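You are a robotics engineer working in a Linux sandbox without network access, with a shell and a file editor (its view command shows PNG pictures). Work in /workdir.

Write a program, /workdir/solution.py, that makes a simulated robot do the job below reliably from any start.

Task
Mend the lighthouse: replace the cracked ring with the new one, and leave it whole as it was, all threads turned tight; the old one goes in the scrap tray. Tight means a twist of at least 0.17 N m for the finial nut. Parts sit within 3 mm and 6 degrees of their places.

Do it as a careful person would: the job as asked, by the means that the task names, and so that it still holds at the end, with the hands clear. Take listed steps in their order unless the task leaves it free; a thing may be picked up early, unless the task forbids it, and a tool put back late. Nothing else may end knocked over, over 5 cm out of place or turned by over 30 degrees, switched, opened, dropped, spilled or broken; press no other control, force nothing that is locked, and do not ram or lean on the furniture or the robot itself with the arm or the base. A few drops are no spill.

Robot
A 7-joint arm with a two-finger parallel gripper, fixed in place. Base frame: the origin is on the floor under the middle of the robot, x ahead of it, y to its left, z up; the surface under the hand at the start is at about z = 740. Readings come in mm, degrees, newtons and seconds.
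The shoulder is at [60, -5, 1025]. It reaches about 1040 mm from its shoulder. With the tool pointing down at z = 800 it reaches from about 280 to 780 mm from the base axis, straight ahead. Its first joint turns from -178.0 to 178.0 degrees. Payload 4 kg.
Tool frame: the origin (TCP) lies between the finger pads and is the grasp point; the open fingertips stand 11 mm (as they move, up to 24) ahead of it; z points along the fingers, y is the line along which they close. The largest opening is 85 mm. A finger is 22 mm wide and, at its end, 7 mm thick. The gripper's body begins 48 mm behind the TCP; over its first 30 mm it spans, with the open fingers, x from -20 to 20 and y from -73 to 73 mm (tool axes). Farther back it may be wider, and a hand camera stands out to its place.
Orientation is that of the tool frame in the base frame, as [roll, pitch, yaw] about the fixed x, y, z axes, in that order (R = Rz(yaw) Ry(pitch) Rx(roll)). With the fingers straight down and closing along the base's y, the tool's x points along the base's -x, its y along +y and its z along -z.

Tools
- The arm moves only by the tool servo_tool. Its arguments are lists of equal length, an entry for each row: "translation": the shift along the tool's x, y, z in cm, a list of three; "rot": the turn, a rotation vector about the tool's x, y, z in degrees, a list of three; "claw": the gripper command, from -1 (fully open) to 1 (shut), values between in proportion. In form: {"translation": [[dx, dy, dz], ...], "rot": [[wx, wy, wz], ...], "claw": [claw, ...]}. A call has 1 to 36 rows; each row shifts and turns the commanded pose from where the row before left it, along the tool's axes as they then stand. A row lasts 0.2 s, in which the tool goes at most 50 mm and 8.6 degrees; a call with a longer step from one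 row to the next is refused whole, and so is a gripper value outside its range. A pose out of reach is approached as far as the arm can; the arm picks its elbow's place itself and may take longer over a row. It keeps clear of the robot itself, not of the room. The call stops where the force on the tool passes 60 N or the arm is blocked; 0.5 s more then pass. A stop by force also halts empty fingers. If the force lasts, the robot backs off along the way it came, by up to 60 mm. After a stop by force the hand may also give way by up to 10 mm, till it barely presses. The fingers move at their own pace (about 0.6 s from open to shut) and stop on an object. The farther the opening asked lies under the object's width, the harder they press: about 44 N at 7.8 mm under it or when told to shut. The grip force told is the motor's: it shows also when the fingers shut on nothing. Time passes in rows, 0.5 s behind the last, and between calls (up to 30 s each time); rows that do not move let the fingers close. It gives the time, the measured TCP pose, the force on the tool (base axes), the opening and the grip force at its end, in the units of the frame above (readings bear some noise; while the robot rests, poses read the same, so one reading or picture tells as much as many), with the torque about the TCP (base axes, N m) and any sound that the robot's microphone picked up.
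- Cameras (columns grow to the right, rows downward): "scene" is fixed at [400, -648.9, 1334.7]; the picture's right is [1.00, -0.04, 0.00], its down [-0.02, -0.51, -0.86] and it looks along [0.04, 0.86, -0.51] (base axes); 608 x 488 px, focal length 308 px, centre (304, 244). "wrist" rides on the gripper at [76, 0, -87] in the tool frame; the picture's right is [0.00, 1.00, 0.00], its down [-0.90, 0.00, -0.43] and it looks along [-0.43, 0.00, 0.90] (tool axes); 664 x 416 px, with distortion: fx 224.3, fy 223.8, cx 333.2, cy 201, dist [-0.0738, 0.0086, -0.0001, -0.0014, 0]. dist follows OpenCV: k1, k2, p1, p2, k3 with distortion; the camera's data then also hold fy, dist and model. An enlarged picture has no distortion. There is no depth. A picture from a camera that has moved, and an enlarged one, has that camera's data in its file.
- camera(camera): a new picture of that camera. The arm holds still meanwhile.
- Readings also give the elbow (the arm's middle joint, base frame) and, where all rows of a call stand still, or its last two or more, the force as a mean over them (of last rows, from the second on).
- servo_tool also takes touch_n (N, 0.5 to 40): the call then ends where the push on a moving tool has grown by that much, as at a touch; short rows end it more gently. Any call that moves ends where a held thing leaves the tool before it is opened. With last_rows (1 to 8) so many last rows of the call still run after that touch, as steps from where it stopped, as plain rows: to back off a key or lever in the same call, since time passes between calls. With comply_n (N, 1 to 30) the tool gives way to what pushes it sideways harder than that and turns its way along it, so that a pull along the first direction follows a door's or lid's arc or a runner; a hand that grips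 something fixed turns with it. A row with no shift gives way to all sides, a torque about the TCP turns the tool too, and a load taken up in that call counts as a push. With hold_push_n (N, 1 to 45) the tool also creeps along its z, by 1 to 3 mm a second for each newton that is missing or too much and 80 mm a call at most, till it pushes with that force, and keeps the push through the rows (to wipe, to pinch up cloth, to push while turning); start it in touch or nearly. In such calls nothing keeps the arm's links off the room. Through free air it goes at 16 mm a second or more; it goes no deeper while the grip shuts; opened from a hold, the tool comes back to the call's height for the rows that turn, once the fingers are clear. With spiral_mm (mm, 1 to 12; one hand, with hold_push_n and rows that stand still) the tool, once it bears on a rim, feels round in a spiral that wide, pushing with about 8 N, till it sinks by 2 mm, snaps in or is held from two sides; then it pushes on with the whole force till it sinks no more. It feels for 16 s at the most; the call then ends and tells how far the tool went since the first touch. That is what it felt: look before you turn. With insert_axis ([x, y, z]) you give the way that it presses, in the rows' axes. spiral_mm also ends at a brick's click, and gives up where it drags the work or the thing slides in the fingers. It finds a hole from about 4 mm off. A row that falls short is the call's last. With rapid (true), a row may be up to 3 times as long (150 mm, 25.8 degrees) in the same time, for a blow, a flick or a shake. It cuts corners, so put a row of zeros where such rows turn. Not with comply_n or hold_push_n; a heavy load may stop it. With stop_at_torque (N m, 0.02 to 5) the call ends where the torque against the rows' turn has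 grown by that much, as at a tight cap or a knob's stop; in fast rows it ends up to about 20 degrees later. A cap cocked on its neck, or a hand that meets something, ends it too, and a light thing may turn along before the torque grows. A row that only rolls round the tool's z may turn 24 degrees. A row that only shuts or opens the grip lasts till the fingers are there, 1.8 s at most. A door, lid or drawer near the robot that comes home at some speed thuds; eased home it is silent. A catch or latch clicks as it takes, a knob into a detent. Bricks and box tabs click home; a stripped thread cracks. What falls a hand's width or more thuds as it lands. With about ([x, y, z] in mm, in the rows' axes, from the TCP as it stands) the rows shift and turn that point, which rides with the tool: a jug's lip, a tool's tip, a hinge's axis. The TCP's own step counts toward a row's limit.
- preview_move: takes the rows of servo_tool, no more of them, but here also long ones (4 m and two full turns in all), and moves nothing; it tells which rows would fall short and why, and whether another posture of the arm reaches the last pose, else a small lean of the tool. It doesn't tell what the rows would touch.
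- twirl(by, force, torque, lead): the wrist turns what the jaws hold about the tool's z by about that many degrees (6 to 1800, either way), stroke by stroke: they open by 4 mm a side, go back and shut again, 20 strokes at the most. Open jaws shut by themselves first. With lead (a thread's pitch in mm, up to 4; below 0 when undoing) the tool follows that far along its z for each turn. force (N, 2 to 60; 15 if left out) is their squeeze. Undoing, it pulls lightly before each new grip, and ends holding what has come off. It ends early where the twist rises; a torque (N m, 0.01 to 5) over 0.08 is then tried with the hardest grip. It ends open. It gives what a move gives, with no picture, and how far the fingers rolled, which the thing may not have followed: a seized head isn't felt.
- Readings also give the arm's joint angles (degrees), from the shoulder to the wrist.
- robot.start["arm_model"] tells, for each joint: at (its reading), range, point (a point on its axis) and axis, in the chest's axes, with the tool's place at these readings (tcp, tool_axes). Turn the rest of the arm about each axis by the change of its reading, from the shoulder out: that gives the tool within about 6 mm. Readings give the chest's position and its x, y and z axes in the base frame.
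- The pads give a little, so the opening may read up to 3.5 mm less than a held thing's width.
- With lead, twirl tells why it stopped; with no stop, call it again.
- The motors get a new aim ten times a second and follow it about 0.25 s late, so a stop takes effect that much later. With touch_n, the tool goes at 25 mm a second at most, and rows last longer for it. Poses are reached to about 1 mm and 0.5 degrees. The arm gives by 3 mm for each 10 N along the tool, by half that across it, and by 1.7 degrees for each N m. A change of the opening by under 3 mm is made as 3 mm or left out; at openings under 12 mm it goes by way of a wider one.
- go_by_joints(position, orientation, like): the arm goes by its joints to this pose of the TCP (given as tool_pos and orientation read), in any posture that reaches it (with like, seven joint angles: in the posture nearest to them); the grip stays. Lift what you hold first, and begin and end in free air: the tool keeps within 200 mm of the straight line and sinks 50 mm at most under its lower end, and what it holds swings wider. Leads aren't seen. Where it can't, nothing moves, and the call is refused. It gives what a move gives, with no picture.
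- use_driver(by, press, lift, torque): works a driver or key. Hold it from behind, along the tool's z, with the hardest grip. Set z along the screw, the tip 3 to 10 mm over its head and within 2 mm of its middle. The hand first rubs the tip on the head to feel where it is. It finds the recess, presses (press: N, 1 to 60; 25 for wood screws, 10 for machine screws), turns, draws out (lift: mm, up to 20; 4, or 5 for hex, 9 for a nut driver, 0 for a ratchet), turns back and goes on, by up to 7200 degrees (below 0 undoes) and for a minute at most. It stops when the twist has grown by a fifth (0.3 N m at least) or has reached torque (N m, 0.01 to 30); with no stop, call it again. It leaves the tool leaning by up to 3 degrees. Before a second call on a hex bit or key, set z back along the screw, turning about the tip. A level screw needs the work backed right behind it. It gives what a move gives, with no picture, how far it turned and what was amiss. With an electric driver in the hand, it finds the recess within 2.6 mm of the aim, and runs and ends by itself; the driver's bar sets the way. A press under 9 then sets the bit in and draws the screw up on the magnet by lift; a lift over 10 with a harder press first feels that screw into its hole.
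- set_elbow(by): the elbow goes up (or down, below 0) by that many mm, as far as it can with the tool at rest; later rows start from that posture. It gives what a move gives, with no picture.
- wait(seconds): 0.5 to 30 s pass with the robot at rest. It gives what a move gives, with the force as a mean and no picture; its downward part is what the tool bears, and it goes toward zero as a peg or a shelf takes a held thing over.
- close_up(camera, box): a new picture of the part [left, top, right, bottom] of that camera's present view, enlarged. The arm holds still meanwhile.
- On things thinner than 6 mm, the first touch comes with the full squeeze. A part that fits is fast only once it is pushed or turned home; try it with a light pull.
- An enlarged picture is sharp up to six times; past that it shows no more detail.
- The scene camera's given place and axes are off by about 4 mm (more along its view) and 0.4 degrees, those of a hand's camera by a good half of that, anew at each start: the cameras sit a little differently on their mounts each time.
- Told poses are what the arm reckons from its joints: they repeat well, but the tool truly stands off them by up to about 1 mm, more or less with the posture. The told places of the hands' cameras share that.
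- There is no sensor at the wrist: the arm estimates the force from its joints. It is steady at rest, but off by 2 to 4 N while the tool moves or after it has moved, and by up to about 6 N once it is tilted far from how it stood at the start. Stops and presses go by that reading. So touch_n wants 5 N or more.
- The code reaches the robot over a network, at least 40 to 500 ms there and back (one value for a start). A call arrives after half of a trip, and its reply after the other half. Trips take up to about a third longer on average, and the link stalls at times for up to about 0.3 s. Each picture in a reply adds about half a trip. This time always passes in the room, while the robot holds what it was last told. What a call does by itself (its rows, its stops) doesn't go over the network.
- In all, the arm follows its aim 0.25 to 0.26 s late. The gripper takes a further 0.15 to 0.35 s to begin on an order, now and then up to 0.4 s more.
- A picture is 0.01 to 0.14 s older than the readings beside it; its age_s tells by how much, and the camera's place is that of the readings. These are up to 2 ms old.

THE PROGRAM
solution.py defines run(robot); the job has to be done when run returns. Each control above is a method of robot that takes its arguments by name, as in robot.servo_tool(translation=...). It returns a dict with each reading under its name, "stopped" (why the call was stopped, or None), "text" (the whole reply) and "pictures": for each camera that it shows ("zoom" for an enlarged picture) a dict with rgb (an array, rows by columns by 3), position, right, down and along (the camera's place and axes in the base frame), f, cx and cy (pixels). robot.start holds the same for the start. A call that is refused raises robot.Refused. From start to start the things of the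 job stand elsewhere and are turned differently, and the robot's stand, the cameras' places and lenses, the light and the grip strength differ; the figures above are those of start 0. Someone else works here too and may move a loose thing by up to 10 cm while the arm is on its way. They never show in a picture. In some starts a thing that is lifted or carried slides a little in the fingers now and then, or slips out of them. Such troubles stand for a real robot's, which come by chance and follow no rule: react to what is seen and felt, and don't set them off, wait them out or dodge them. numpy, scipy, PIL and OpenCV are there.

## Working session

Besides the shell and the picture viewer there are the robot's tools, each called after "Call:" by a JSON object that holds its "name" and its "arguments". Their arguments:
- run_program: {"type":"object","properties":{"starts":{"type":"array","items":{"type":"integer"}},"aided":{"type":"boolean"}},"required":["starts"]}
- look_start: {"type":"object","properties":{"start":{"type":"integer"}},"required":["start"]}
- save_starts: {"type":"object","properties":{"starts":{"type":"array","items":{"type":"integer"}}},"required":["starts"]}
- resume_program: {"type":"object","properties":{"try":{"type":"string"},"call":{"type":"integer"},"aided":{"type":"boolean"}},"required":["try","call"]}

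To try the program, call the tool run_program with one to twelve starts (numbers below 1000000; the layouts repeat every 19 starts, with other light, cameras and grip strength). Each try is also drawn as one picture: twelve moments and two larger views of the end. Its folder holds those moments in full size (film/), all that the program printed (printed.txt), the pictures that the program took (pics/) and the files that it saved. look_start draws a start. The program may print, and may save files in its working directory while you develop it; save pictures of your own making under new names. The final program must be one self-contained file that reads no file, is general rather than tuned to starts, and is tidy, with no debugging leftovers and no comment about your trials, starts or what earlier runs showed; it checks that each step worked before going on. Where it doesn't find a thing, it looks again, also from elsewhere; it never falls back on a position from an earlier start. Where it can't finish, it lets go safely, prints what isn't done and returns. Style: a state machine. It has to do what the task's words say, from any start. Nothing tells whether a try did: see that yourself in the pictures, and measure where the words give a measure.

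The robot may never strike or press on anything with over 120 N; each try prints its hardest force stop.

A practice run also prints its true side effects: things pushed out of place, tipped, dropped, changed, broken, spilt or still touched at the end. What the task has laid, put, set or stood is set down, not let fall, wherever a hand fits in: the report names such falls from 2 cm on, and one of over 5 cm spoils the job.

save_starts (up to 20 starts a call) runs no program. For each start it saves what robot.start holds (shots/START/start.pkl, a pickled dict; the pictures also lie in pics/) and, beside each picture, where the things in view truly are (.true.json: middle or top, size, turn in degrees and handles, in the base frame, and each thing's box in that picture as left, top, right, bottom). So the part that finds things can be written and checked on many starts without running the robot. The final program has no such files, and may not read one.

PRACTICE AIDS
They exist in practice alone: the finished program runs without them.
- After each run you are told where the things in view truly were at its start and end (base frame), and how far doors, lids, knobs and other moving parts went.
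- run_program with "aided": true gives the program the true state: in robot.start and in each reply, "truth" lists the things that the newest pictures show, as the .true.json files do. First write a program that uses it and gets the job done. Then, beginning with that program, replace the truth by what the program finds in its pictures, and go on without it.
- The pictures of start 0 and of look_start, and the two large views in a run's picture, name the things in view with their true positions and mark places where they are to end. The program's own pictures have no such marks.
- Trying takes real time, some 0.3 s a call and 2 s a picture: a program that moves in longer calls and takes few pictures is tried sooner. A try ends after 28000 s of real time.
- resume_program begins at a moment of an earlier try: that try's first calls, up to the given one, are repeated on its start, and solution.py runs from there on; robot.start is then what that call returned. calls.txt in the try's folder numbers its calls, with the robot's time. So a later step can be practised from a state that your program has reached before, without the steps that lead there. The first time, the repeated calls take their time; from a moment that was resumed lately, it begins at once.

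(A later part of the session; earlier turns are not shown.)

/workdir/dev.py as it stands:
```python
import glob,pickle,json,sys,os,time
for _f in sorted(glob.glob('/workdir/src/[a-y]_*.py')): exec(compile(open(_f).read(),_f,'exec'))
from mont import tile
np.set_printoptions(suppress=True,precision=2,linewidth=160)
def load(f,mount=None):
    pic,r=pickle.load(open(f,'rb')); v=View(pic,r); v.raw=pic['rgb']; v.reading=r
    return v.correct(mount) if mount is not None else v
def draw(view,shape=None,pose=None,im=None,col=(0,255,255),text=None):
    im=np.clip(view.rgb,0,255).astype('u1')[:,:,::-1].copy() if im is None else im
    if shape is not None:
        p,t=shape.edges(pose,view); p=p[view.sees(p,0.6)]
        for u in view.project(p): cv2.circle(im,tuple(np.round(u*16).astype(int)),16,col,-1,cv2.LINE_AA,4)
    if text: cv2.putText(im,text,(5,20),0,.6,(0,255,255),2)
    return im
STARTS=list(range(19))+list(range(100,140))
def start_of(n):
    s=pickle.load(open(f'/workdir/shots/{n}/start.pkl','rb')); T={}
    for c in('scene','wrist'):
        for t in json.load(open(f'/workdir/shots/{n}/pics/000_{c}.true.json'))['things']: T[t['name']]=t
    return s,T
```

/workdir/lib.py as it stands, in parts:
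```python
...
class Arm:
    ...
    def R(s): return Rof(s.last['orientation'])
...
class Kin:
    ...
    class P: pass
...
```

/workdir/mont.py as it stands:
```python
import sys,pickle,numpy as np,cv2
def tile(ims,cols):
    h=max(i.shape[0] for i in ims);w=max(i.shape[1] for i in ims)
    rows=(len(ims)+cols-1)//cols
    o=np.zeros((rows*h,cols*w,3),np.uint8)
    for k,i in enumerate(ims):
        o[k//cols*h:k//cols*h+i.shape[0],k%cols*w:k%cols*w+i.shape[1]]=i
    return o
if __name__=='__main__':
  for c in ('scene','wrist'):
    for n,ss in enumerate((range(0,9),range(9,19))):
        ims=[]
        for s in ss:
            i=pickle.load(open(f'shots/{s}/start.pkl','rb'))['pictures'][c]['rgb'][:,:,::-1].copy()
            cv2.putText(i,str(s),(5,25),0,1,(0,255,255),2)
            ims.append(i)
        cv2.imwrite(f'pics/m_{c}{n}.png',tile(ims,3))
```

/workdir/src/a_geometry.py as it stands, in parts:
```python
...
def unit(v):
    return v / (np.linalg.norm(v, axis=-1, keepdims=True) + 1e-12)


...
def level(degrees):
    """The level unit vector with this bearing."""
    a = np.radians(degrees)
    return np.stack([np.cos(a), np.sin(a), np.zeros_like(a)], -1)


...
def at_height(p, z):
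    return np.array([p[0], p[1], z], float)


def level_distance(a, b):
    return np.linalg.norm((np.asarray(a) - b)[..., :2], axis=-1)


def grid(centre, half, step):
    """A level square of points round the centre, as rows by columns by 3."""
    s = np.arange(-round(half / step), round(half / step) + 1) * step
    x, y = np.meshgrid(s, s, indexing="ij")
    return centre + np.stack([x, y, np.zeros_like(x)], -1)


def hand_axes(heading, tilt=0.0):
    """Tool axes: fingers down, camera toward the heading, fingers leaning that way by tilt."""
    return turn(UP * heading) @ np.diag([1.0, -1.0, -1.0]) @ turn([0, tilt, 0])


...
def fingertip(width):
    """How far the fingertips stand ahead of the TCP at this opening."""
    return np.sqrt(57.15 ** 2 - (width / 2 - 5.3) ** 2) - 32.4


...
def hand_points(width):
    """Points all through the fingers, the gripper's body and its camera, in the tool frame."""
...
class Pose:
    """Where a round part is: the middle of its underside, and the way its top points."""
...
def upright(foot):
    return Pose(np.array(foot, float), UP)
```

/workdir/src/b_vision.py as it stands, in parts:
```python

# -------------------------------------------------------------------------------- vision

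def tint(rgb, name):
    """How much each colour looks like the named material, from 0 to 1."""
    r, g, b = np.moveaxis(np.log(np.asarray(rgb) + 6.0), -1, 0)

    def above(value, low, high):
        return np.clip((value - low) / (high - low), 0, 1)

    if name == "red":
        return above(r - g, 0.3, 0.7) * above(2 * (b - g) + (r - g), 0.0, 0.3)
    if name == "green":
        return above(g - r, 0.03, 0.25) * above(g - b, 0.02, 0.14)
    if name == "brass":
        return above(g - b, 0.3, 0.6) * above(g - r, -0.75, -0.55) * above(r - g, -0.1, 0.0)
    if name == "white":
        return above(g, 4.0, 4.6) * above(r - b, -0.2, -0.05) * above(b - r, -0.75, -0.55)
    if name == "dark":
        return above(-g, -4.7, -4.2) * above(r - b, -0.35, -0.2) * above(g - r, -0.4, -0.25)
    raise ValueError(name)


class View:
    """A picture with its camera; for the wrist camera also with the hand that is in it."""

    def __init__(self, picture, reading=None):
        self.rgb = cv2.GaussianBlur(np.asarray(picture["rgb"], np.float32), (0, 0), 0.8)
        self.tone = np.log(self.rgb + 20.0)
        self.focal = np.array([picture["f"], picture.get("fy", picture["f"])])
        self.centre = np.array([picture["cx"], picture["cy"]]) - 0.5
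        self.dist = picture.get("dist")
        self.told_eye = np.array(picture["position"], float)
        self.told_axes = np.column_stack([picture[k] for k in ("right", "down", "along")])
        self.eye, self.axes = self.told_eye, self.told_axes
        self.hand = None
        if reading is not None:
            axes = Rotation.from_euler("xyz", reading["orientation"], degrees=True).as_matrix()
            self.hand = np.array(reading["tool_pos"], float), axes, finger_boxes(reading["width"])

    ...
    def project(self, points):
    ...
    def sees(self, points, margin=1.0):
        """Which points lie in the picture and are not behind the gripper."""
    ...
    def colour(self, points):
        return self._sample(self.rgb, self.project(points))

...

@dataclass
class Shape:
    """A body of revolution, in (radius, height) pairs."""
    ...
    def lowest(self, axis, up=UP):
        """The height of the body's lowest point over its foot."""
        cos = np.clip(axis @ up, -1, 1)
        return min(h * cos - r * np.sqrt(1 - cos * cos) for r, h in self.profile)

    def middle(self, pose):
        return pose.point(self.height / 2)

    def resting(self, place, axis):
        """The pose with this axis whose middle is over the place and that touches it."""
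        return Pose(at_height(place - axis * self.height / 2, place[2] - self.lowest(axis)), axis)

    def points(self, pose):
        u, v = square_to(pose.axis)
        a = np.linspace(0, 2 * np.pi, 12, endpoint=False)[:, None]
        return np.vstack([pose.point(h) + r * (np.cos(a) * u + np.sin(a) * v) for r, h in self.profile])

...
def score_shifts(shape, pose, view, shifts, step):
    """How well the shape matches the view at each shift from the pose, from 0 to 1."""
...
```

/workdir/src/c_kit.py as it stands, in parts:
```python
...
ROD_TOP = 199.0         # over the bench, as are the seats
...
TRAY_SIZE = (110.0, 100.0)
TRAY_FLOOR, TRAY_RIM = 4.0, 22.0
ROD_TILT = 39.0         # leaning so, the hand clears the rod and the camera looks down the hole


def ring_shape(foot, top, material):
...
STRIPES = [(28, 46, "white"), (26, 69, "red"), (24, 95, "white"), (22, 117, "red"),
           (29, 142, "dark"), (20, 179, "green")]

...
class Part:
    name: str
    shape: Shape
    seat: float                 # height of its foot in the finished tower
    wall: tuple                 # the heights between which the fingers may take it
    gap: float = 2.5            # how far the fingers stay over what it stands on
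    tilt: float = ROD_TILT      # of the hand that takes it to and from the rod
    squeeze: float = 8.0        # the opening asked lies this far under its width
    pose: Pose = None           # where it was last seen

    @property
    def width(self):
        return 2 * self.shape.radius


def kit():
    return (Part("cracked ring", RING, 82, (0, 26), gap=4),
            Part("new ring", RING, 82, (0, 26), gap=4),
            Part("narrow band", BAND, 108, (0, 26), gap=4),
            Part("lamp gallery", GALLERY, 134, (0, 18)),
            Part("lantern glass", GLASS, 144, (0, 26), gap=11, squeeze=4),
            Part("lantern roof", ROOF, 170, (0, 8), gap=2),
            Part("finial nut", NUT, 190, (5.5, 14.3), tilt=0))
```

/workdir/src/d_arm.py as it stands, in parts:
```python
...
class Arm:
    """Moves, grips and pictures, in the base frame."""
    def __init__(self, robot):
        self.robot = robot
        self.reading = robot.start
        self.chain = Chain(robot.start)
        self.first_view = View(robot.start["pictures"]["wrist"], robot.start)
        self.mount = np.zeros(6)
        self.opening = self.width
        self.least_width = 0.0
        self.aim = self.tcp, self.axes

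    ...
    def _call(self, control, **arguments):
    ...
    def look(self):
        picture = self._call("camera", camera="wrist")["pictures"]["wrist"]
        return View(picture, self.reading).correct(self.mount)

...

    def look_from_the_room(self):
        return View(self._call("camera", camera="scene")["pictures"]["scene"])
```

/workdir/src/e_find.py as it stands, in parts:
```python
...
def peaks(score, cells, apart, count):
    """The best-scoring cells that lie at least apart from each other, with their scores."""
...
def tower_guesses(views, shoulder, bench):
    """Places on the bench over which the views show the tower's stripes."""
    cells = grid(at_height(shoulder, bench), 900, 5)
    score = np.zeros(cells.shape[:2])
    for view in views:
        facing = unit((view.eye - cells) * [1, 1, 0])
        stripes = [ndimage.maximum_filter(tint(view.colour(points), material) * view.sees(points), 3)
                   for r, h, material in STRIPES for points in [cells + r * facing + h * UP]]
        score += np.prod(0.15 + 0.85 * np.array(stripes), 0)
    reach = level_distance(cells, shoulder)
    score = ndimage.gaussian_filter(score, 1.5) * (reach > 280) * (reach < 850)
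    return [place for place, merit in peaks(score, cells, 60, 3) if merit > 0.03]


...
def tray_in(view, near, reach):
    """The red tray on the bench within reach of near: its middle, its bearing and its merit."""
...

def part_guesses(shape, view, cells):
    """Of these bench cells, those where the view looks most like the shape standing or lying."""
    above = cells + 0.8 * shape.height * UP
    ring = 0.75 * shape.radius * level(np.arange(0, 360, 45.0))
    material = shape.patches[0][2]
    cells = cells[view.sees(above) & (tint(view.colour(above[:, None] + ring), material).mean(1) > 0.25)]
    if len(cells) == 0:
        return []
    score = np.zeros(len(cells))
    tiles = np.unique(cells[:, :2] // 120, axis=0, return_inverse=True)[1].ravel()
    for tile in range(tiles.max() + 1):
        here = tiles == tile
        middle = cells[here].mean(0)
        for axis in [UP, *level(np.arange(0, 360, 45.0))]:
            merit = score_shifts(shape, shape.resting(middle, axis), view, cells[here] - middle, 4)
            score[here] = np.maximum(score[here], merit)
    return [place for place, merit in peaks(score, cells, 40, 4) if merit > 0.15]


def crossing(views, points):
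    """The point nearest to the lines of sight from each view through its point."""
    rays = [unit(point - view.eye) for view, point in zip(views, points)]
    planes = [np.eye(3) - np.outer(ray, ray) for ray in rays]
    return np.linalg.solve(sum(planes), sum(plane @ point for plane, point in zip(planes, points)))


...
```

View /workdir/pics/a.png

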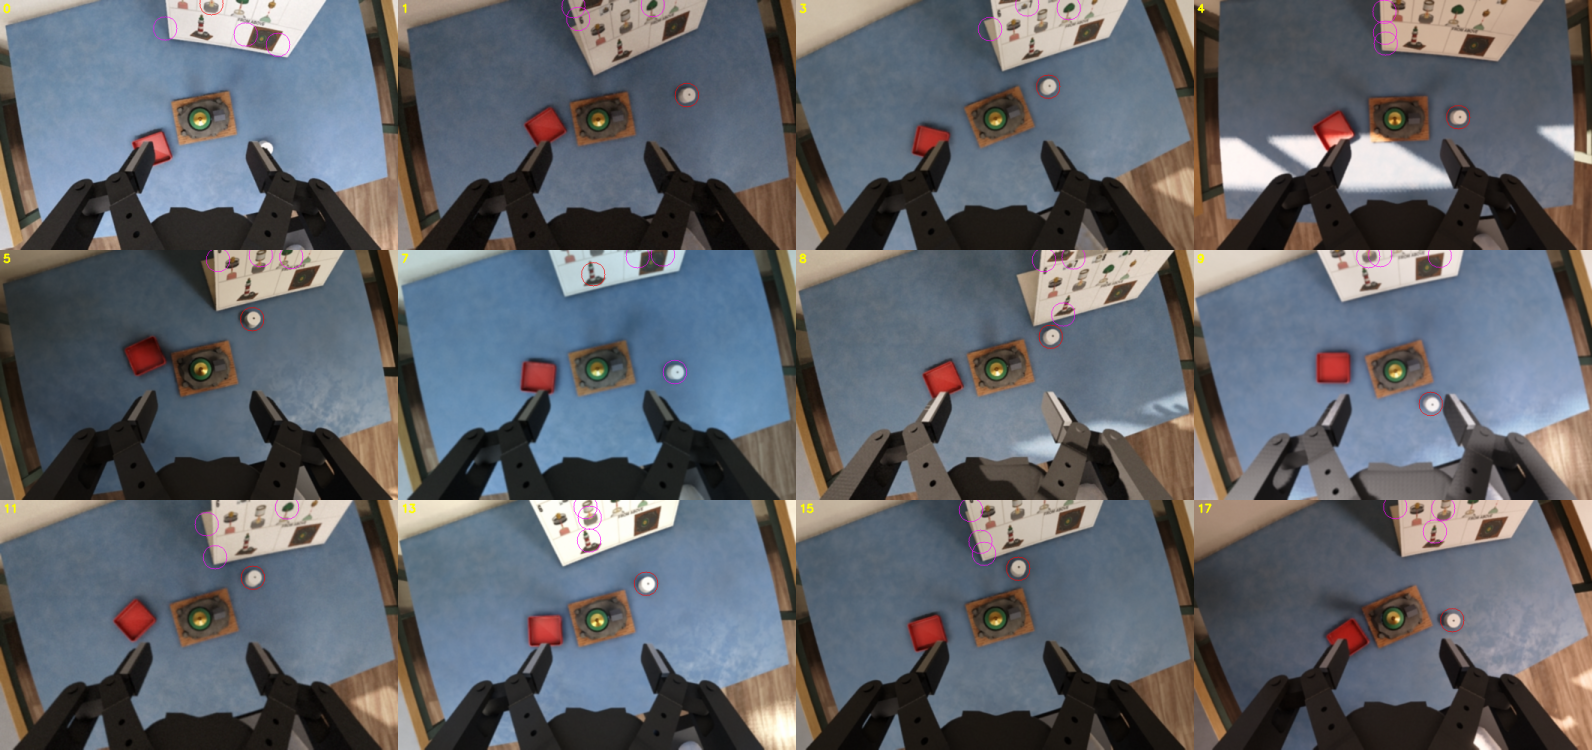

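```bash
cd /workdir && cat > v6.py <<'E'
from dev import *
MM=pickle.load(open('mounts.pkl','rb'))
def ch(c): c=np.log(np.asarray(c)+6); return np.stack([c[...,1],c[...,0]-c[...,1],c[...,2]-c[...,1]],-1)
def bench(v,c):
    g=grid(c,300,10).reshape(-1,3); k=ch(v.colour(g[v.sees(g)])); b=k[:,2]-k[:,1]; return np.median(k[b>np.percentile(b,40)],0)
A=[]
for n in STARTS:
    s,T=start_of(n); c=np.array([*T['tower foot']['centre'][:2],740.]); v=View(s['pictures']['wrist'],s)
    b=bench(v,c)
    if 'ring' in T:
        p=at_height(T['ring']['centre'],766)+12*level(np.arange(0,360,45.))
        if v.sees(p).all(): w=np.median(ch(v.colour(p)),0); A.append(np.r_[b,w,w-b])
    if n in MM:
        print(n,b,*[bench(load(f'runs/009_start{n}/{f}.pkl'),c) for f in('survey','near','high0','low0')],'white',w)
A=np.array(A); print(np.percentile(A,[0,10,50,90,100],axis=0)); print(A.std(0))
E
python v6.py
```

```text
0 [ 4.99 -0.18  0.18] [ 4.98 -0.18  0.17] [ 4.87 -0.19  0.17] [ 4.96 -0.18  0.17] [ 4.94 -0.18  0.17] white [ 5.5   0.01 -0.  ]
1 [ 4.68 -0.13  0.16] [ 4.54 -0.12  0.15] [ 4.52 -0.13  0.15] [ 4.59 -0.12  0.15] [ 4.43 -0.13  0.15] white [ 5.31  0.08 -0.07]
3 [ 4.58 -0.16  0.14] [ 4.7  -0.14  0.13] [ 4.59 -0.15  0.13] [ 4.64 -0.14  0.13] [ 4.51 -0.14  0.13] white [ 5.36  0.04 -0.06]
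4 [ 4.55 -0.07  0.12] [ 4.5  -0.07  0.1 ] [ 4.41 -0.07  0.1 ] [ 4.5  -0.06  0.1 ] [ 4.47 -0.06  0.1 ] white [ 5.28  0.12 -0.09]
5 [ 4.36 -0.19  0.15] [ 4.53 -0.16  0.12] [ 4.42 -0.15  0.11] [ 4.34 -0.17  0.13] [ 4.15 -0.1   0.05] white [ 5.22  0.07 -0.11]
7 [ 4.85 -0.32  0.24] [ 4.78 -0.32  0.24] [ 4.75 -0.33  0.25] [ 4.8  -0.31  0.24] [ 4.74 -0.33  0.25] white [ 5.45 -0.1   0.04]
8 [ 4.94 -0.13  0.11] [ 4.75 -0.12  0.12] [ 4.68 -0.13  0.12] [ 4.77 -0.12  0.11] [ 4.79 -0.12  0.11] white [ 5.45  0.06 -0.06]
9 [ 5.02 -0.16  0.18] [ 4.84 -0.15  0.18] [ 4.87 -0.15  0.19] [ 4.86 -0.15  0.19] [ 4.87 -0.16  0.19] white [ 5.56  0.   -0.  ]
11 [ 4.78 -0.15  0.14] [ 4.69 -0.14  0.14] [ 4.63 -0.15  0.14] [ 4.72 -0.14  0.14] [ 4.62 -0.14  0.14] white [ 5.35  0.05 -0.05]
13 [ 4.87 -0.2   0.21] [ 4.92 -0.18  0.18] [ 4.69 -0.18  0.17] [ 4.73 -0.17  0.17] [ 4.66 -0.17  0.15] white [ 5.44  0.01 -0.03]
15 [ 4.84 -0.15  0.13] [ 4.64 -0.14  0.13] [ 4.62 -0.14  0.13] [ 4.72 -0.13  0.13] [ 4.63 -0.14  0.13] white [ 5.35  0.07 -0.1 ]
17 [ 4.7  -0.08  0.13] [ 4.62 -0.06  0.12] [ 4.57 -0.06  0.11] [ 4.62 -0.08  0.14] [ 4.68 -0.08  0.14] white [ 5.39  0.11 -0.06]
[[ 4.36 -0.32  0.09  4.98 -0.1  -0.14  0.41  0.15 -0.25]
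 [ 4.58 -0.2   0.12  5.21  0.01 -0.08  0.51  0.17 -0.22]
 [ 4.76 -0.15  0.15  5.36  0.05 -0.05  0.59  0.2  -0.2 ]
 [ 4.93 -0.11  0.19  5.47  0.07 -0.    0.66  0.22 -0.17]
 [ 5.1  -0.06  0.24  5.56  0.14  0.04  0.86  0.26 -0.14]]
[0.14 0.04 0.03 0.1  0.04 0.03 0.08 0.02 0.02]
```

```bash
cd /workdir && python - <<'E'
p='/workdir/src/b_vision.py'; s=open(p).read()
a=s.index('def tint('); b=s.index('class View:')
s=s[:a]+'''def white_balance(picture):
    """The gains that give the bench, the bluest large thing in the picture, its daylight colour."""
    rgb = cv2.blur(np.asarray(picture["rgb"], np.float32), (7, 7)).reshape(-1, 3) + 6.0
    blueness = np.log(rgb[:, 2] / rgb[:, 0]) * (rgb[:, 1] > 40)
    bench = np.abs(blueness - np.percentile(blueness, 90) + 0.03) < 0.09
    return np.float32(BENCH_COLOUR / (np.median(rgb[bench], 0) - 6.0))


def tint(rgb, name):
    """How much each balanced colour looks like the named material, from 0 to 1."""
    r, g, b = np.moveaxis(np.log(np.asarray(rgb) + 6.0), -1, 0)

    def above(value, low, high):
        return np.clip((value - low) / (high - low), 0, 1)

    if name == "bench":
        return above(b - r, 0.1, 0.22) * above(g, 3.5, 3.9)
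    if name == "red":
        return above(r - g, 0.25, 0.65) * above(2 * (b - g) + (r - g), 0.0, 0.3)
    if name == "green":
        return above(g - r, 0.08, 0.3) * above(g - b, 0.0, 0.12)
    if name == "brass":
        return above(g - b, 0.25, 0.55) * above((g - b) - (r - g), 0.0, 0.15) * above(r - g, -0.1, 0.0)
    if name == "white":
        return above(g, 4.0, 4.6) * above(r - b, -0.22, -0.1) * above(b - r, -0.6, -0.4)
    if name == "dark":
        return above(-g, -5.1, -4.5) * above(r - b, -0.3, -0.18) * above(g - r, -0.35, -0.2)
    raise ValueError(name)


'''+s[b:]
s=s.replace('''# -------------------------------------------------------------------------------- vision
''','''# -------------------------------------------------------------------------------- vision

BENCH_COLOUR = np.array([89.0, 110.0, 136.0])

''')
s=s.replace('''    def __init__(self, picture, reading=None):
        self.rgb = cv2.GaussianBlur(np.asarray(picture["rgb"], np.float32), (0, 0), 0.8)''','''    def __init__(self, picture, gains, reading=None):
        self.rgb = cv2.GaussianBlur(np.asarray(picture["rgb"], np.float32), (0, 0), 0.8) * gains''')
open(p,'w').write(s)
p='/workdir/src/d_arm.py'; s=open(p).read()
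s=s.replace('''        self.first_view = View(robot.start["pictures"]["wrist"], robot.start)
''','''        self.gains = white_balance(robot.start["pictures"]["wrist"])
        self.first_view = View(robot.start["pictures"]["wrist"], self.gains, robot.start)
''').replace("View(picture, self.reading)","View(picture, self.gains, self.reading)")
s=s.replace('''        return View(self._call("camera", camera="scene")["pictures"]["scene"])''','''        picture = self._call("camera", camera="scene")["pictures"]["scene"]
        return View(picture, white_balance(picture))''')
open(p,'w').write(s)
p='/workdir/src/e_find.py'; s=open(p).read()
a=s.index('def part_guesses('); b=s.index('def crossing(')
s=s[:a]+'''def part_guesses(shape, view, cells):
    """Of these bench cells, those where the view looks most like the shape standing or lying."""
    cells = cells[view.sees(cells + shape.height / 2 * UP)]
    if len(cells) == 0:
        return []
    around = level(np.arange(0, 360, 45.0)) * shape.radius
    inner = view.colour(cells[:, None] + 0.75 * around + 0.8 * shape.height * UP)
    outer = view.colour(cells[:, None] + 1.6 * around + 0.4 * shape.height * UP)
    change = np.linalg.norm(np.log((inner + 20) / (outer + 20)), axis=-1)
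    on_bench = 0.4 + 0.6 * tint(outer, "bench").mean(1)
    blob = (tint(inner, shape.patches[0][2]) * change / (change + 0.15)).mean(1) * on_bench
    shifts, guesses = grid(np.zeros(3), 12, 3).reshape(-1, 3), []
    for place, strength in peaks(blob, cells, 30, 10):
        score = np.max([score_shifts(shape, shape.resting(place, axis), view, shifts, 3)
                        for axis in [UP, *level(np.arange(0, 360, 45.0))]], 0)
        guesses.append((place + shifts[score.argmax()], float(score.max() * np.sqrt(strength))))
    return sorted(guesses, key=lambda guess: -guess[1])


'''+s[b:]
open(p,'w').write(s)
p='/workdir/dev.py'; s=open(p).read()
s=s.replace('''    pic,r=pickle.load(open(f,'rb')); v=View(pic,r);''','''    import re
    n=int(re.search(r'start(\\d+)',f).group(1)); pic,r=pickle.load(open(f,'rb'))[:2]
    sp=os.path.dirname(f)+'/start.pkl'; sp=sp if os.path.exists(sp) else f'/workdir/shots/{n}/start.pkl'
    v=View(pic,white_balance(pickle.load(open(sp,'rb'))['pictures']['wrist']),r);''')
open(p,'w').write(s)
E
cat > v5.py <<'E'
from dev import *
MM=pickle.load(open('mounts.pkl','rb'))
W=[]
for n in STARTS:
    s,T=start_of(n); c=np.array([*T['tower foot']['centre'][:2],740.]); P=s['pictures']
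    views=[View(P['scene'],white_balance(P['scene'])),View(P['wrist'],white_balance(P['wrist']),s)]
    g=tower_guesses(views,np.array([60,0,1025.]),740)
    print(n,[round(float(level_distance(x,c))) for x in g],end=' | ')
    if 'ring' in T:
        p=at_height(T['ring']['centre'],766)+12*level(np.arange(0,360,45.))
        if views[1].sees(p).all(): k=np.log(np.median(views[1].colour(p),0)+6); W.append([k[1],k[0]-k[1],k[2]-k[1]])
print(); print(np.percentile(W,[0,10,50,90,100],axis=0))
for n in MM:
    s,T=start_of(n); c=np.array([*T['tower foot']['centre'][:2],740.])
    tr=T.get('scrap tray'); tc=at_height(tr.get('top') or tr['centre'],740); rc=at_height(T['ring']['centre'],740) if 'ring' in T else None
    v=load(f'runs/009_start{n}/survey.pkl',MM[n][3:]); p,y,m=tray_in(v,c,350)
    print(n,'tray',(p-tc)[:2].round(1),round((y-tr['yaw']+45)%90-45),round(m,2),end=' ')
    cells=grid(c,450,4).reshape(-1,3); cells=cells[level_distance(cells,c)>60]
    t=time.time(); g=part_guesses(RING,v,cells); print('ring',[(round(float(level_distance(x,rc))),round(m,2)) for x,m in g[:4]],round(time.time()-t,1))
E
python v5.py
```

```text
0 [15] | 1 [15] | 2 [13, 95] | 3 [16] | 4 [29, 106, 192] | 5 [20] | 6 [10] | 7 [6] | 8 [13] | 9 [20, 86] | 10 [6] | 11 [14] | 12 [19] | 13 [15] | 14 [17] | 15 [28, 39] | 16 [5] | 17 [12] | 18 [15] | 100 [14, 92] | 101 [10] | 102 [17] | 103 [] | 104 [10] | 105 [4] | 106 [6] | 107 [14] | 108 [10] | 109 [13] | 110 [5] | 111 [10, 91] | 112 [4] | 113 [5] | 114 [21] | 115 [20] | 116 [15] | 117 [17] | 118 [19] | 119 [6] | 120 [25, 43, 123] | 121 [10] | 122 [5] | 123 [5] | 124 [17] | 125 [12] | 126 [20, 105] | 127 [13] | 128 [20] | 129 [14] | 130 [20, 91] | 131 [28, 36] | 132 [4, 90] | 133 [10] | 134 [20] | 135 [21, 175] | 136 [15, 55] | 137 [9] | 138 [21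] | 139 [14, 64] | 
[[ 5.03 -0.06 -0.04]
 [ 5.19 -0.03 -0.02]
 [ 5.29 -0.    0.01]
 [ 5.41  0.01  0.03]
 [ 5.53  0.06  0.06]]
0 tray [1.5 0. ] 1 0.4 ring [(208, 0.25), (246, 0.22), (434, 0.21), (265, 0.2)] 0.6
1 tray [ 1.5 -1.5] 3 0.68 ring [(1, 0.79), (331, 0.35), (498, 0.33), (251, 0.29)] 0.7
3 tray [-0.5  4.5] 0 0.42 ring [(2, 0.79), (170, 0.35), (335, 0.34), (126, 0.32)] 0.7
4 tray [-0.5 -2. ] 1 0.62 ring [(2, 0.82), (459, 0.32), (352, 0.29), (470, 0.28)] 0.7
5 tray [1. 3.] -1 0.82 ring [(3, 0.8), (125, 0.34), (86, 0.28), (205, 0.27)] 0.8
7 tray [ 0.5 -1.5] -1 0.67 ring [(1, 0.78), (377, 0.26), (411, 0.21), (238, 0.2)] 0.7
8 tray [-0.5 -3. ] 1 0.68 ring [(2, 0.82), (285, 0.34), (102, 0.32), (64, 0.3)] 0.7
9 tray [ 1.5 -1. ] 1 0.84 ring [(3, 0.74), (619, 0.25), (467, 0.19), (429, 0.19)] 0.7
11 tray [-2.5 -2.5] 3 0.76 ring [(3, 0.78), (251, 0.37), (103, 0.33), (143, 0.33)] 0.7
13 tray [-3.  1.] 2 0.65 ring [(1, 0.81), (232, 0.26), (218, 0.25), (226, 0.25)] 0.7
15 tray [-1.   1.5] 0 0.59 ring [(1, 0.84), (122, 0.44), (266, 0.43), (236, 0.36)] 0.7
17 tray [ 0. -1.] -1 0.58 ring [(1, 0.77), (265, 0.3), (290, 0.28), (320, 0.27)] 0.7
```

```bash
cd /workdir && cat > v7.py <<'E'
from dev import *
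ims=[]
for n in (103,8,4,120):
    s,T=start_of(n); c=np.array([*T['tower foot']['centre'][:2],740.]); P=s['pictures']
    for v in [View(P['scene'],white_balance(P['scene'])),View(P['wrist'],white_balance(P['wrist']),s)]:
        f=unit((v.eye-c)*[1,1,0]); pts=np.array([c+r*f+h*UP for r,h,m in STRIPES])
        print(n,[round(float(tint(v.colour(p[None]),m)[0]),2) for p,(_,_,m) in zip(pts,STRIPES)],v.sees(pts).astype(int))
        u=v.project(c+120*UP).astype(int); im=draw(v); x0=max(u[0]-70,0);y0=max(u[1]-70,0); im=cv2.resize(im[y0:y0+140,x0:x0+140],None,fx=2.5,fy=2.5)
        for q in v.project(pts): cv2.circle(im,tuple(((q-[x0,y0]+.5)*2.5).astype(int)),2,(0,255,255),-1)
        ims.append(im)
cv2.imwrite('pics/a.png',tile(ims,4))
E
python v7.py
```

```text
103 [0.0, 1.0, 0.0, 0.57, 0.0, 0.0] [1 1 1 1 1 1]
103 [1.0, 1.0, 0.0, 0.0, 1.0, 0.0] [1 0 0 0 0 0]
8 [1.0, 1.0, 1.0, 1.0, 0.0, 1.0] [1 1 1 1 1 1]
8 [1.0, 1.0, 1.0, 1.0, 1.0, 0.68] [0 0 0 0 0 0]
4 [1.0, 1.0, 0.0, 0.4, 0.0, 0.62] [1 1 1 1 1 1]
4 [1.0, 1.0, 1.0, 1.0, 0.53, 0.0] [1 1 1 1 1 0]
120 [1.0, 1.0, 0.67, 0.2, 0.0, 0.55] [1 1 1 1 1 1]
120 [1.0, 1.0, 1.0, 1.0, 0.0, 1.0] [1 1 1 1 1 1]
```

View /workdir/pics/a.png

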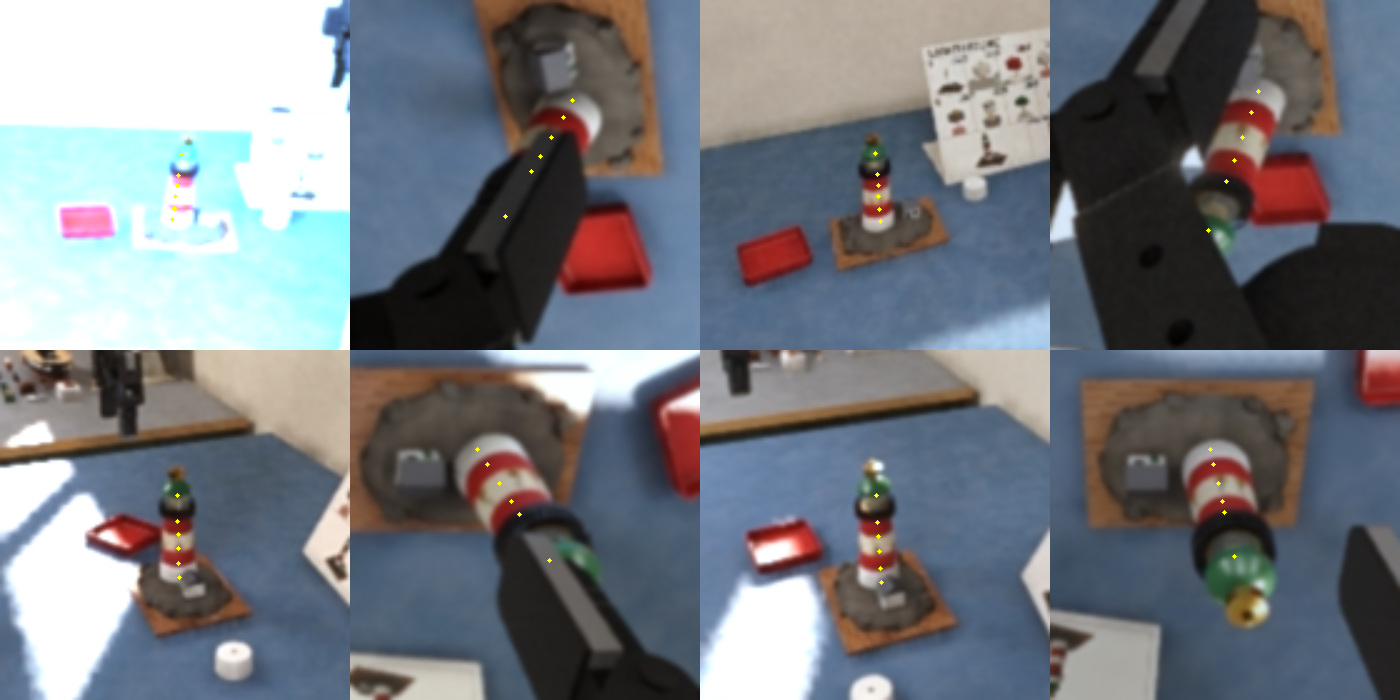

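```bash
cd /workdir && python - <<'E'
p='/workdir/src/b_vision.py'; s=open(p).read()
a=s.index('def white_balance('); b=s.index('def tint(')
s=s[:a]+s[b:]
s=s.replace('''@dataclass
class Shape:''','''def white_balance(picture, bench_point):
    """The gains that give the bench round this point its daylight colour."""
    view = View(picture, np.float32(1))
    cells = grid(bench_point, 350, 10)
    rgb = view.colour(cells[view.sees(cells)])
    rgb = rgb[(rgb[:, 1] > 45) & (rgb[:, 2] < 245)]
    if len(rgb) < 50:
        return np.float32(1)
    blueness = np.log((rgb[:, 2] + 6) / (rgb[:, 0] + 6))
    return np.float32(BENCH_COLOUR / np.median(rgb[blueness > np.percentile(blueness, 85) - 0.1], 0))


@dataclass
class Shape:''')
s=s.replace("BENCH_COLOUR = np.array([89.0, 110.0, 136.0])","BENCH_HEIGHT = 740.0    # roughly; it is measured from the tower\nBENCH_COLOUR = np.array([89.0, 110.0, 136.0])")
open(p,'w').write(s)
p='/workdir/src/d_arm.py'; s=open(p).read()
s=s.replace('''        self.gains = white_balance(robot.start["pictures"]["wrist"])
        self.first_view = View(robot.start["pictures"]["wrist"], self.gains, robot.start)
''','''        wrist, scene = (robot.start["pictures"][camera] for camera in ("wrist", "scene"))
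        bench_point = at_height(self.tcp, BENCH_HEIGHT)
        self.gains = white_balance(wrist, bench_point)
        self.first_view = View(wrist, self.gains, robot.start)
        self.room_view = View(scene, white_balance(scene, bench_point))
''')
a=s.index('    def look_from_the_room'); s=s[:a].rstrip()+'\n\n\n'
open(p,'w').write(s)
p='/workdir/src/c_kit.py'; s=open(p).read()
s=s.replace('(29, 142, "dark")','(29, 146, "dark")'); open(p,'w').write(s)
p='/workdir/src/e_find.py'; s=open(p).read()
s=s.replace('if merit > 0.03]','if merit > 0.01]'); open(p,'w').write(s)
p='/workdir/dev.py'; s=open(p).read()
s=s.replace("v=View(pic,white_balance(pickle.load(open(sp,'rb'))['pictures']['wrist']),r);","st=pickle.load(open(sp,'rb')); v=View(pic,white_balance(st['pictures']['wrist'],at_height(st['tool_pos'],740)),r);")
open(p,'w').write(s)
E
cat > src/f_site.py <<'E'
# ---------------------------------------------------------------- the bench and the grips

class Site:
    """What is known of the bench: where the rod and the tray stand, and where it is bare."""

    STEP = 5.0

    def __init__(self, foot):
        self.foot = foot
        self.cells = grid(foot, 550, self.STEP)
        self.bare = np.zeros(self.cells.shape[:2], bool)
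        self.tray, self.tray_bearing = None, 0.0

    @property
    def height(self):
        return self.foot[2]

    @property
    def rod_tip(self):
        return self.foot + ROD_TOP * UP

    def seat(self, part):
        return upright(self.foot + part.seat * UP)

    def note(self, view):
        """Take in where a wide picture shows bare bench."""
        rays = view.eye - self.cells
        seen = view.sees(self.cells, 4) & (unit(rays)[..., 2] > 0.55)
        for height in range(40, 220, 20):
            seen &= level_distance(self.cells + rays * height / rays[..., 2:], self.foot) > 36
        self.bare[seen] = tint(view.colour(self.cells[seen]), "bench") > 0.5

    def is_bare(self, points):
        index = np.round((points[..., :2] - self.cells[0, 0, :2]) / self.STEP).astype(int)
        index = np.clip(index, 0, len(self.cells) - 1)
        return self.bare[index[..., 0], index[..., 1]]

    def room(self):
        """For each cell, the distance to the nearest one that is not bare."""
        return self.STEP * ndimage.distance_transform_edt(np.pad(self.bare, 1))[1:-1, 1:-1]

    def tray_holds(self, point, margin=0.0):
        sides = [abs((point - self.tray) @ level(self.tray_bearing + a)) for a in (0, 90)]
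        return max(sides) < min(TRAY_SIZE) / 2 - margin

    def posts(self, stack_top, loose):
        """All that stands on the bench as upright cylinders: rows of x, y, radius and top."""
        posts = [(self.foot, 4, ROD_TOP), (self.foot, 30, stack_top), (self.foot, 75, 60)]
        posts += [(part.shape.middle(part.pose), part.shape.radius + 2,
                   part.shape.points(part.pose)[:, 2].max() - self.height) for part in loose]
        if self.tray is not None:
            half = np.mean(TRAY_SIZE) / 2
            posts += [(self.tray + half * level(way) + along * level(way + 90), 5, TRAY_RIM)
                      for way in self.tray_bearing + np.arange(0, 360, 90) for along in np.linspace(-half, half, 11)]
        return np.array([(*place[:2], radius, self.height + top) for place, radius, top in posts])


def clearance(points, posts):
    """How far the points keep from each post; below zero where they are inside."""
    beside = np.linalg.norm(points[:, None, :2] - posts[:, :2], axis=-1) - posts[:, 2]
    return np.maximum(beside, points[:, None, 2] - posts[:, 3]).min(0)


def up_in_tool(tilt):
    return hand_axes(0, tilt).T @ UP


def hold_for(part, lean, tilts):
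    """The pose in the tool frame in which the pads cover most of the part's wall.

    Its axis points up when the hand is tilted by lean. At each of the tilts, the fingers
    stay over the surface that the part then rests on.
    """
    axis, tip = up_in_tool(lean), fingertip(part.width)
    x, z = np.meshgrid(np.arange(-16, 16.1, 0.5), np.arange(-6, 40, 0.5))
    middles = np.column_stack([x.ravel(), np.zeros(x.size), z.ravel()])
    feet = middles - np.mean(part.wall) * axis
    wall = feet[:, None] + np.linspace(*part.wall, 9)[:, None] * axis
    depth = np.minimum(11 - np.abs(wall[..., 0]), tip - wall[..., 2])
    cover = np.clip(depth, -1, 6).mean(1) + 0.02 * middles[:, 2] - 0.01 * np.abs(middles[:, 0])
    hand = hand_points(part.width)
    for up in map(up_in_tool, tilts):
        gap = (hand @ up).min() - feet @ up - part.shape.lowest(axis, up)
        cover -= 5 * np.maximum(part.gap - gap, 0)
    return Pose(feet[cover.argmax()], axis), float(cover.max())


def release_tilt(part, lean):
    """The tilt at which to set down a part that is upright at lean, and the regrips then left."""
    low, high = TILT_RANGE
    nearest = np.clip(lean, low, high)
    if abs(lean - nearest) <= part.rights_itself:
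        return nearest, (0 if abs(lean - part.tilt) < 1 else 1 + abs(lean - nearest) / 60)
    on_its_side = lean - 90 * np.sign(lean)
    return (on_its_side, 3) if low <= on_its_side <= high else (None, None)


E
python - <<'E'
p='/workdir/src/c_kit.py'; s=open(p).read()
s=s.replace('''looks down the hole
''','''looks down the hole
TILT_RANGE = (-35.0, 55.0)  # within which the hand and its camera clear the bench
''')
s=s.replace('''    pose: Pose = None ''','''    rights_itself: float = 20.0  # let go at up to this lean, it settles on its foot
    pose: Pose = None ''')
s=s.replace('(0, 8), gap=2)','(0, 8), gap=2, rights_itself=55)').replace('tilt=0))','tilt=0, rights_itself=10))')
open(p,'w').write(s)
E
cat > v8.py <<'E'
from dev import *
for p in kit()[1:]:
    print(p.name)
    for lean,tilts in ((p.tilt,[p.tilt]),(55,[-35,55]),(-35,[55,-35]),(145,[-35,55]),(-125,[55,-35]),(90,[0]),(108,[-35,55])):
        t=time.time(); h,c=hold_for(p,lean,tilts); R=hand_axes(0,tilts[0]); print('   ',lean,tilts,h.foot,round(c,1),'tcp-foot',-R@h.foot,round(time.time()-t,2))
for n in STARTS:
    s,T=start_of(n); c=np.array([*T['tower foot']['centre'][:2],740.]); P=s['pictures']
    class Rb: start=s
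    a=Arm(Rb); g=tower_guesses([a.room_view,a.first_view],a.chain.shoulder,740)
    print(n,[round(float(level_distance(x,c))) for x in g],end=' | ')
E
python v8.py
```

```text
new ring
    39.0 [39.0] [-12.68   0.    25.1 ] 3.9 tcp-foot [-5.94  0.   27.49] 0.0
    55 [-35, 55] [-15.15   0.    22.46] 3.8 tcp-foot [25.29  0.    9.71] 0.0
    -35 [55, -35] [12.46  0.   25.15] 4.0 tcp-foot [-27.75   0.     4.22] 0.0
    145 [-35, 55] [-2.46  0.    3.85] 4.0 tcp-foot [4.22 0.   1.75] 0.0
    -125 [55, -35] [6.15 0.   7.54] 3.8 tcp-foot [-9.71  0.   -0.71] 0.0
    90 [0] [-14.5   0.   15. ] 3.4 tcp-foot [14.5  0.  15. ] 0.0
    108 [-35, 55] [-10.86   0.     9.98] 3.6 tcp-foot [14.62  0.    1.95] 0.0
narrow band
    39.0 [39.0] [-13.18   0.    25.6 ] 4.0 tcp-foot [-5.87  0.   28.19] 0.0
    55 [-35, 55] [-15.15   0.    23.46] 3.8 tcp-foot [25.86  0.   10.53] 0.0
    -35 [55, -35] [12.46  0.   26.15] 3.9 tcp-foot [-28.56   0.     4.79] 0.0
    145 [-35, 55] [-2.46  0.    4.85] 3.9 tcp-foot [4.79 0.   2.56] 0.0
    -125 [55, -35] [6.15 0.   8.54] 3.8 tcp-foot [-10.53   0.    -0.14] 0.0
    90 [0] [-14.5   0.   15.5] 3.4 tcp-foot [14.5  0.  15.5] 0.0
    108 [-35, 55] [-10.86   0.    10.98] 3.6 tcp-foot [15.2   0.    2.77] 0.0
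lamp gallery
    39.0 [39.0] [-12.16   0.    21.99] 3.7 tcp-foot [-4.39  0.   24.75] 0.0
    55 [-35, 55] [-13.37   0.    20.66] 3.6 tcp-foot [22.81  0.    9.26] 0.0
    -35 [55, -35] [11.66  0.   22.37] 3.6 tcp-foot [-25.02   0.     3.28] 0.0
    145 [-35, 55] [-5.16  0.   -1.37] 6.1 tcp-foot [ 3.44  0.   -4.09] 0.0
    -125 [55, -35] [6.87 0.   5.34] 5.6 tcp-foot [-8.31  0.   -2.57] 0.0
    90 [0] [-9.   0.  13.5] 5.0 tcp-foot [ 9.   0.  13.5] 0.0
    108 [-35, 55] [-8.56  0.    9.22] 5.1 tcp-foot [12.3   0.    2.64] 0.0
lantern glass
    39.0 [39.0] [-17.68   0.    32.1 ] 2.4 tcp-foot [-6.46  0.   36.08] 0.0
    55 [-35, 55] [-17.65   0.    33.46] 0.7 tcp-foot [33.65  0.   17.28] 0.0
    -35 [55, -35] [ 8.96  0.   38.15] 0.9 tcp-foot [-36.39   0.    14.54] 0.0
    145 [-35, 55] [-5.96  0.   16.85] 0.9 tcp-foot [14.54  0.   10.39] 0.0
    -125 [55, -35] [ 3.65  0.   18.54] 0.7 tcp-foot [-17.28   0.     7.65] 0.0
    90 [0] [-14.5   0.   17. ] 3.4 tcp-foot [14.5  0.  17. ] 0.0
    108 [-35, 55] [-12.36   0.    13.98] 3.1 tcp-foot [18.15  0.    4.36] 0.0
lantern roof
    39.0 [39.0] [-12.02   0.    24.11] 1.6 tcp-foot [-5.83  0.   26.3 ] 0.0
    55 [-35, 55] [-12.78   0.    23.29] 1.5 tcp-foot [23.83  0.   11.75] 0.0
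    -35 [55, -35] [11.79  0.   24.28] 1.6 tcp-foot [-26.65   0.     4.26] 0.0
    145 [-35, 55] [-2.29  0.    9.72] 6.3 tcp-foot [7.46 0.   6.65] 0.0
    -125 [55, -35] [ 3.28  0.   11.71] 6.3 tcp-foot [-11.47   0.     4.03] 0.0
    90 [0] [-4.  0. 16.] 6.3 tcp-foot [ 4.  0. 16.] 0.0
    108 [-35, 55] [-3.8   0.   13.76] 6.3 tcp-foot [11.01  0.    9.09] 0.0
finial nut
    0 [0] [ 0.   0.  26.9] 5.7 tcp-foot [ 0.   0.  26.9] 0.0
    55 [-35, 55] [-11.61   0.    28.18] 2.2 tcp-foot [25.67  0.   16.42] 0.0
    -35 [55, -35] [ 5.68  0.   31.11] 1.9 tcp-foot [-28.74   0.    13.19] 0.0
    145 [-35, 55] [-7.68  0.   11.89] 4.3 tcp-foot [13.11  0.    5.34] 0.0
    -125 [55, -35] [ 8.11  0.   14.32] 4.6 tcp-foot [-16.38   0.     1.57] 0.0
    90 [0] [-9.9  0.  18. ] 6.4 tcp-foot [ 9.9  0.  18. ] 0.0
    108 [-35, 55] [-10.42   0.    17.94] 3.7 tcp-foot [18.82  0.    8.72] 0.0
0 [10, 67, 77] | 1 [9, 56, 81] | 2 [7, 91, 55] | 3 [15, 59, 67] | 4 [24, 99, 187] | 5 [16, 83, 116] | 6 [5, 74, 102] | 7 [9, 189, 77] | 8 [12, 98, 306] | 9 [19, 85, 46] | 10 [10, 61, 179] | 11 [6, 65, 112] | 12 [16, 70, 123] | 13 [13, 89, 48] | 14 [18, 65, 43] | 15 [22, 43, 129] | 16 [5, 63, 82] | 17 [16, 47, 105] | 18 [11, 59, 77] | 100 [14, 93, 66] | 101 [7, 61, 89] | 102 [10, 65, 121] | 103 [15, 117, 284] | 104 [10, 71, 104] | 105 [4, 60, 97] | 106 [3, 67, 61] | 107 [10, 77, 119] | 108 [10, 68] | 109 [13, 51, 104] | 110 [5, 181, 75] | 111 [5, 96, 72] | 112 [5, 67, 184] | 113 [9, 71, 60] | 114 [18, 66, 130] | 115 [16, 229, 87] | 116 [13, 63, 102] | 117 [14, 261, 79] | 118 [13, 136, 82] | 119 [4, 80, 112] | 120 [19, 124, 46] | 121 [7, 64, 124] | 122 [6, 140, 297] | 123 [8, 175, 80] | 124 [16, 160, 141] | 125 [13, 80, 89] | 126 [16, 100, 45] | 127 [15, 52, 97] | 128 [14, 51, 70] | 129 [9, 154, 66] | 130 [14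, 91, 47] | 131 [23, 41, 217] | 132 [4, 86, 57] | 133 [6, 70, 122] | 134 [22, 113, 42] | 135 [22, 172, 56] | 136 [9, 79, 61] | 137 [6, 95, 55] | 138 [17, 56, 108] | 139 [10, 65, 92] | 
```

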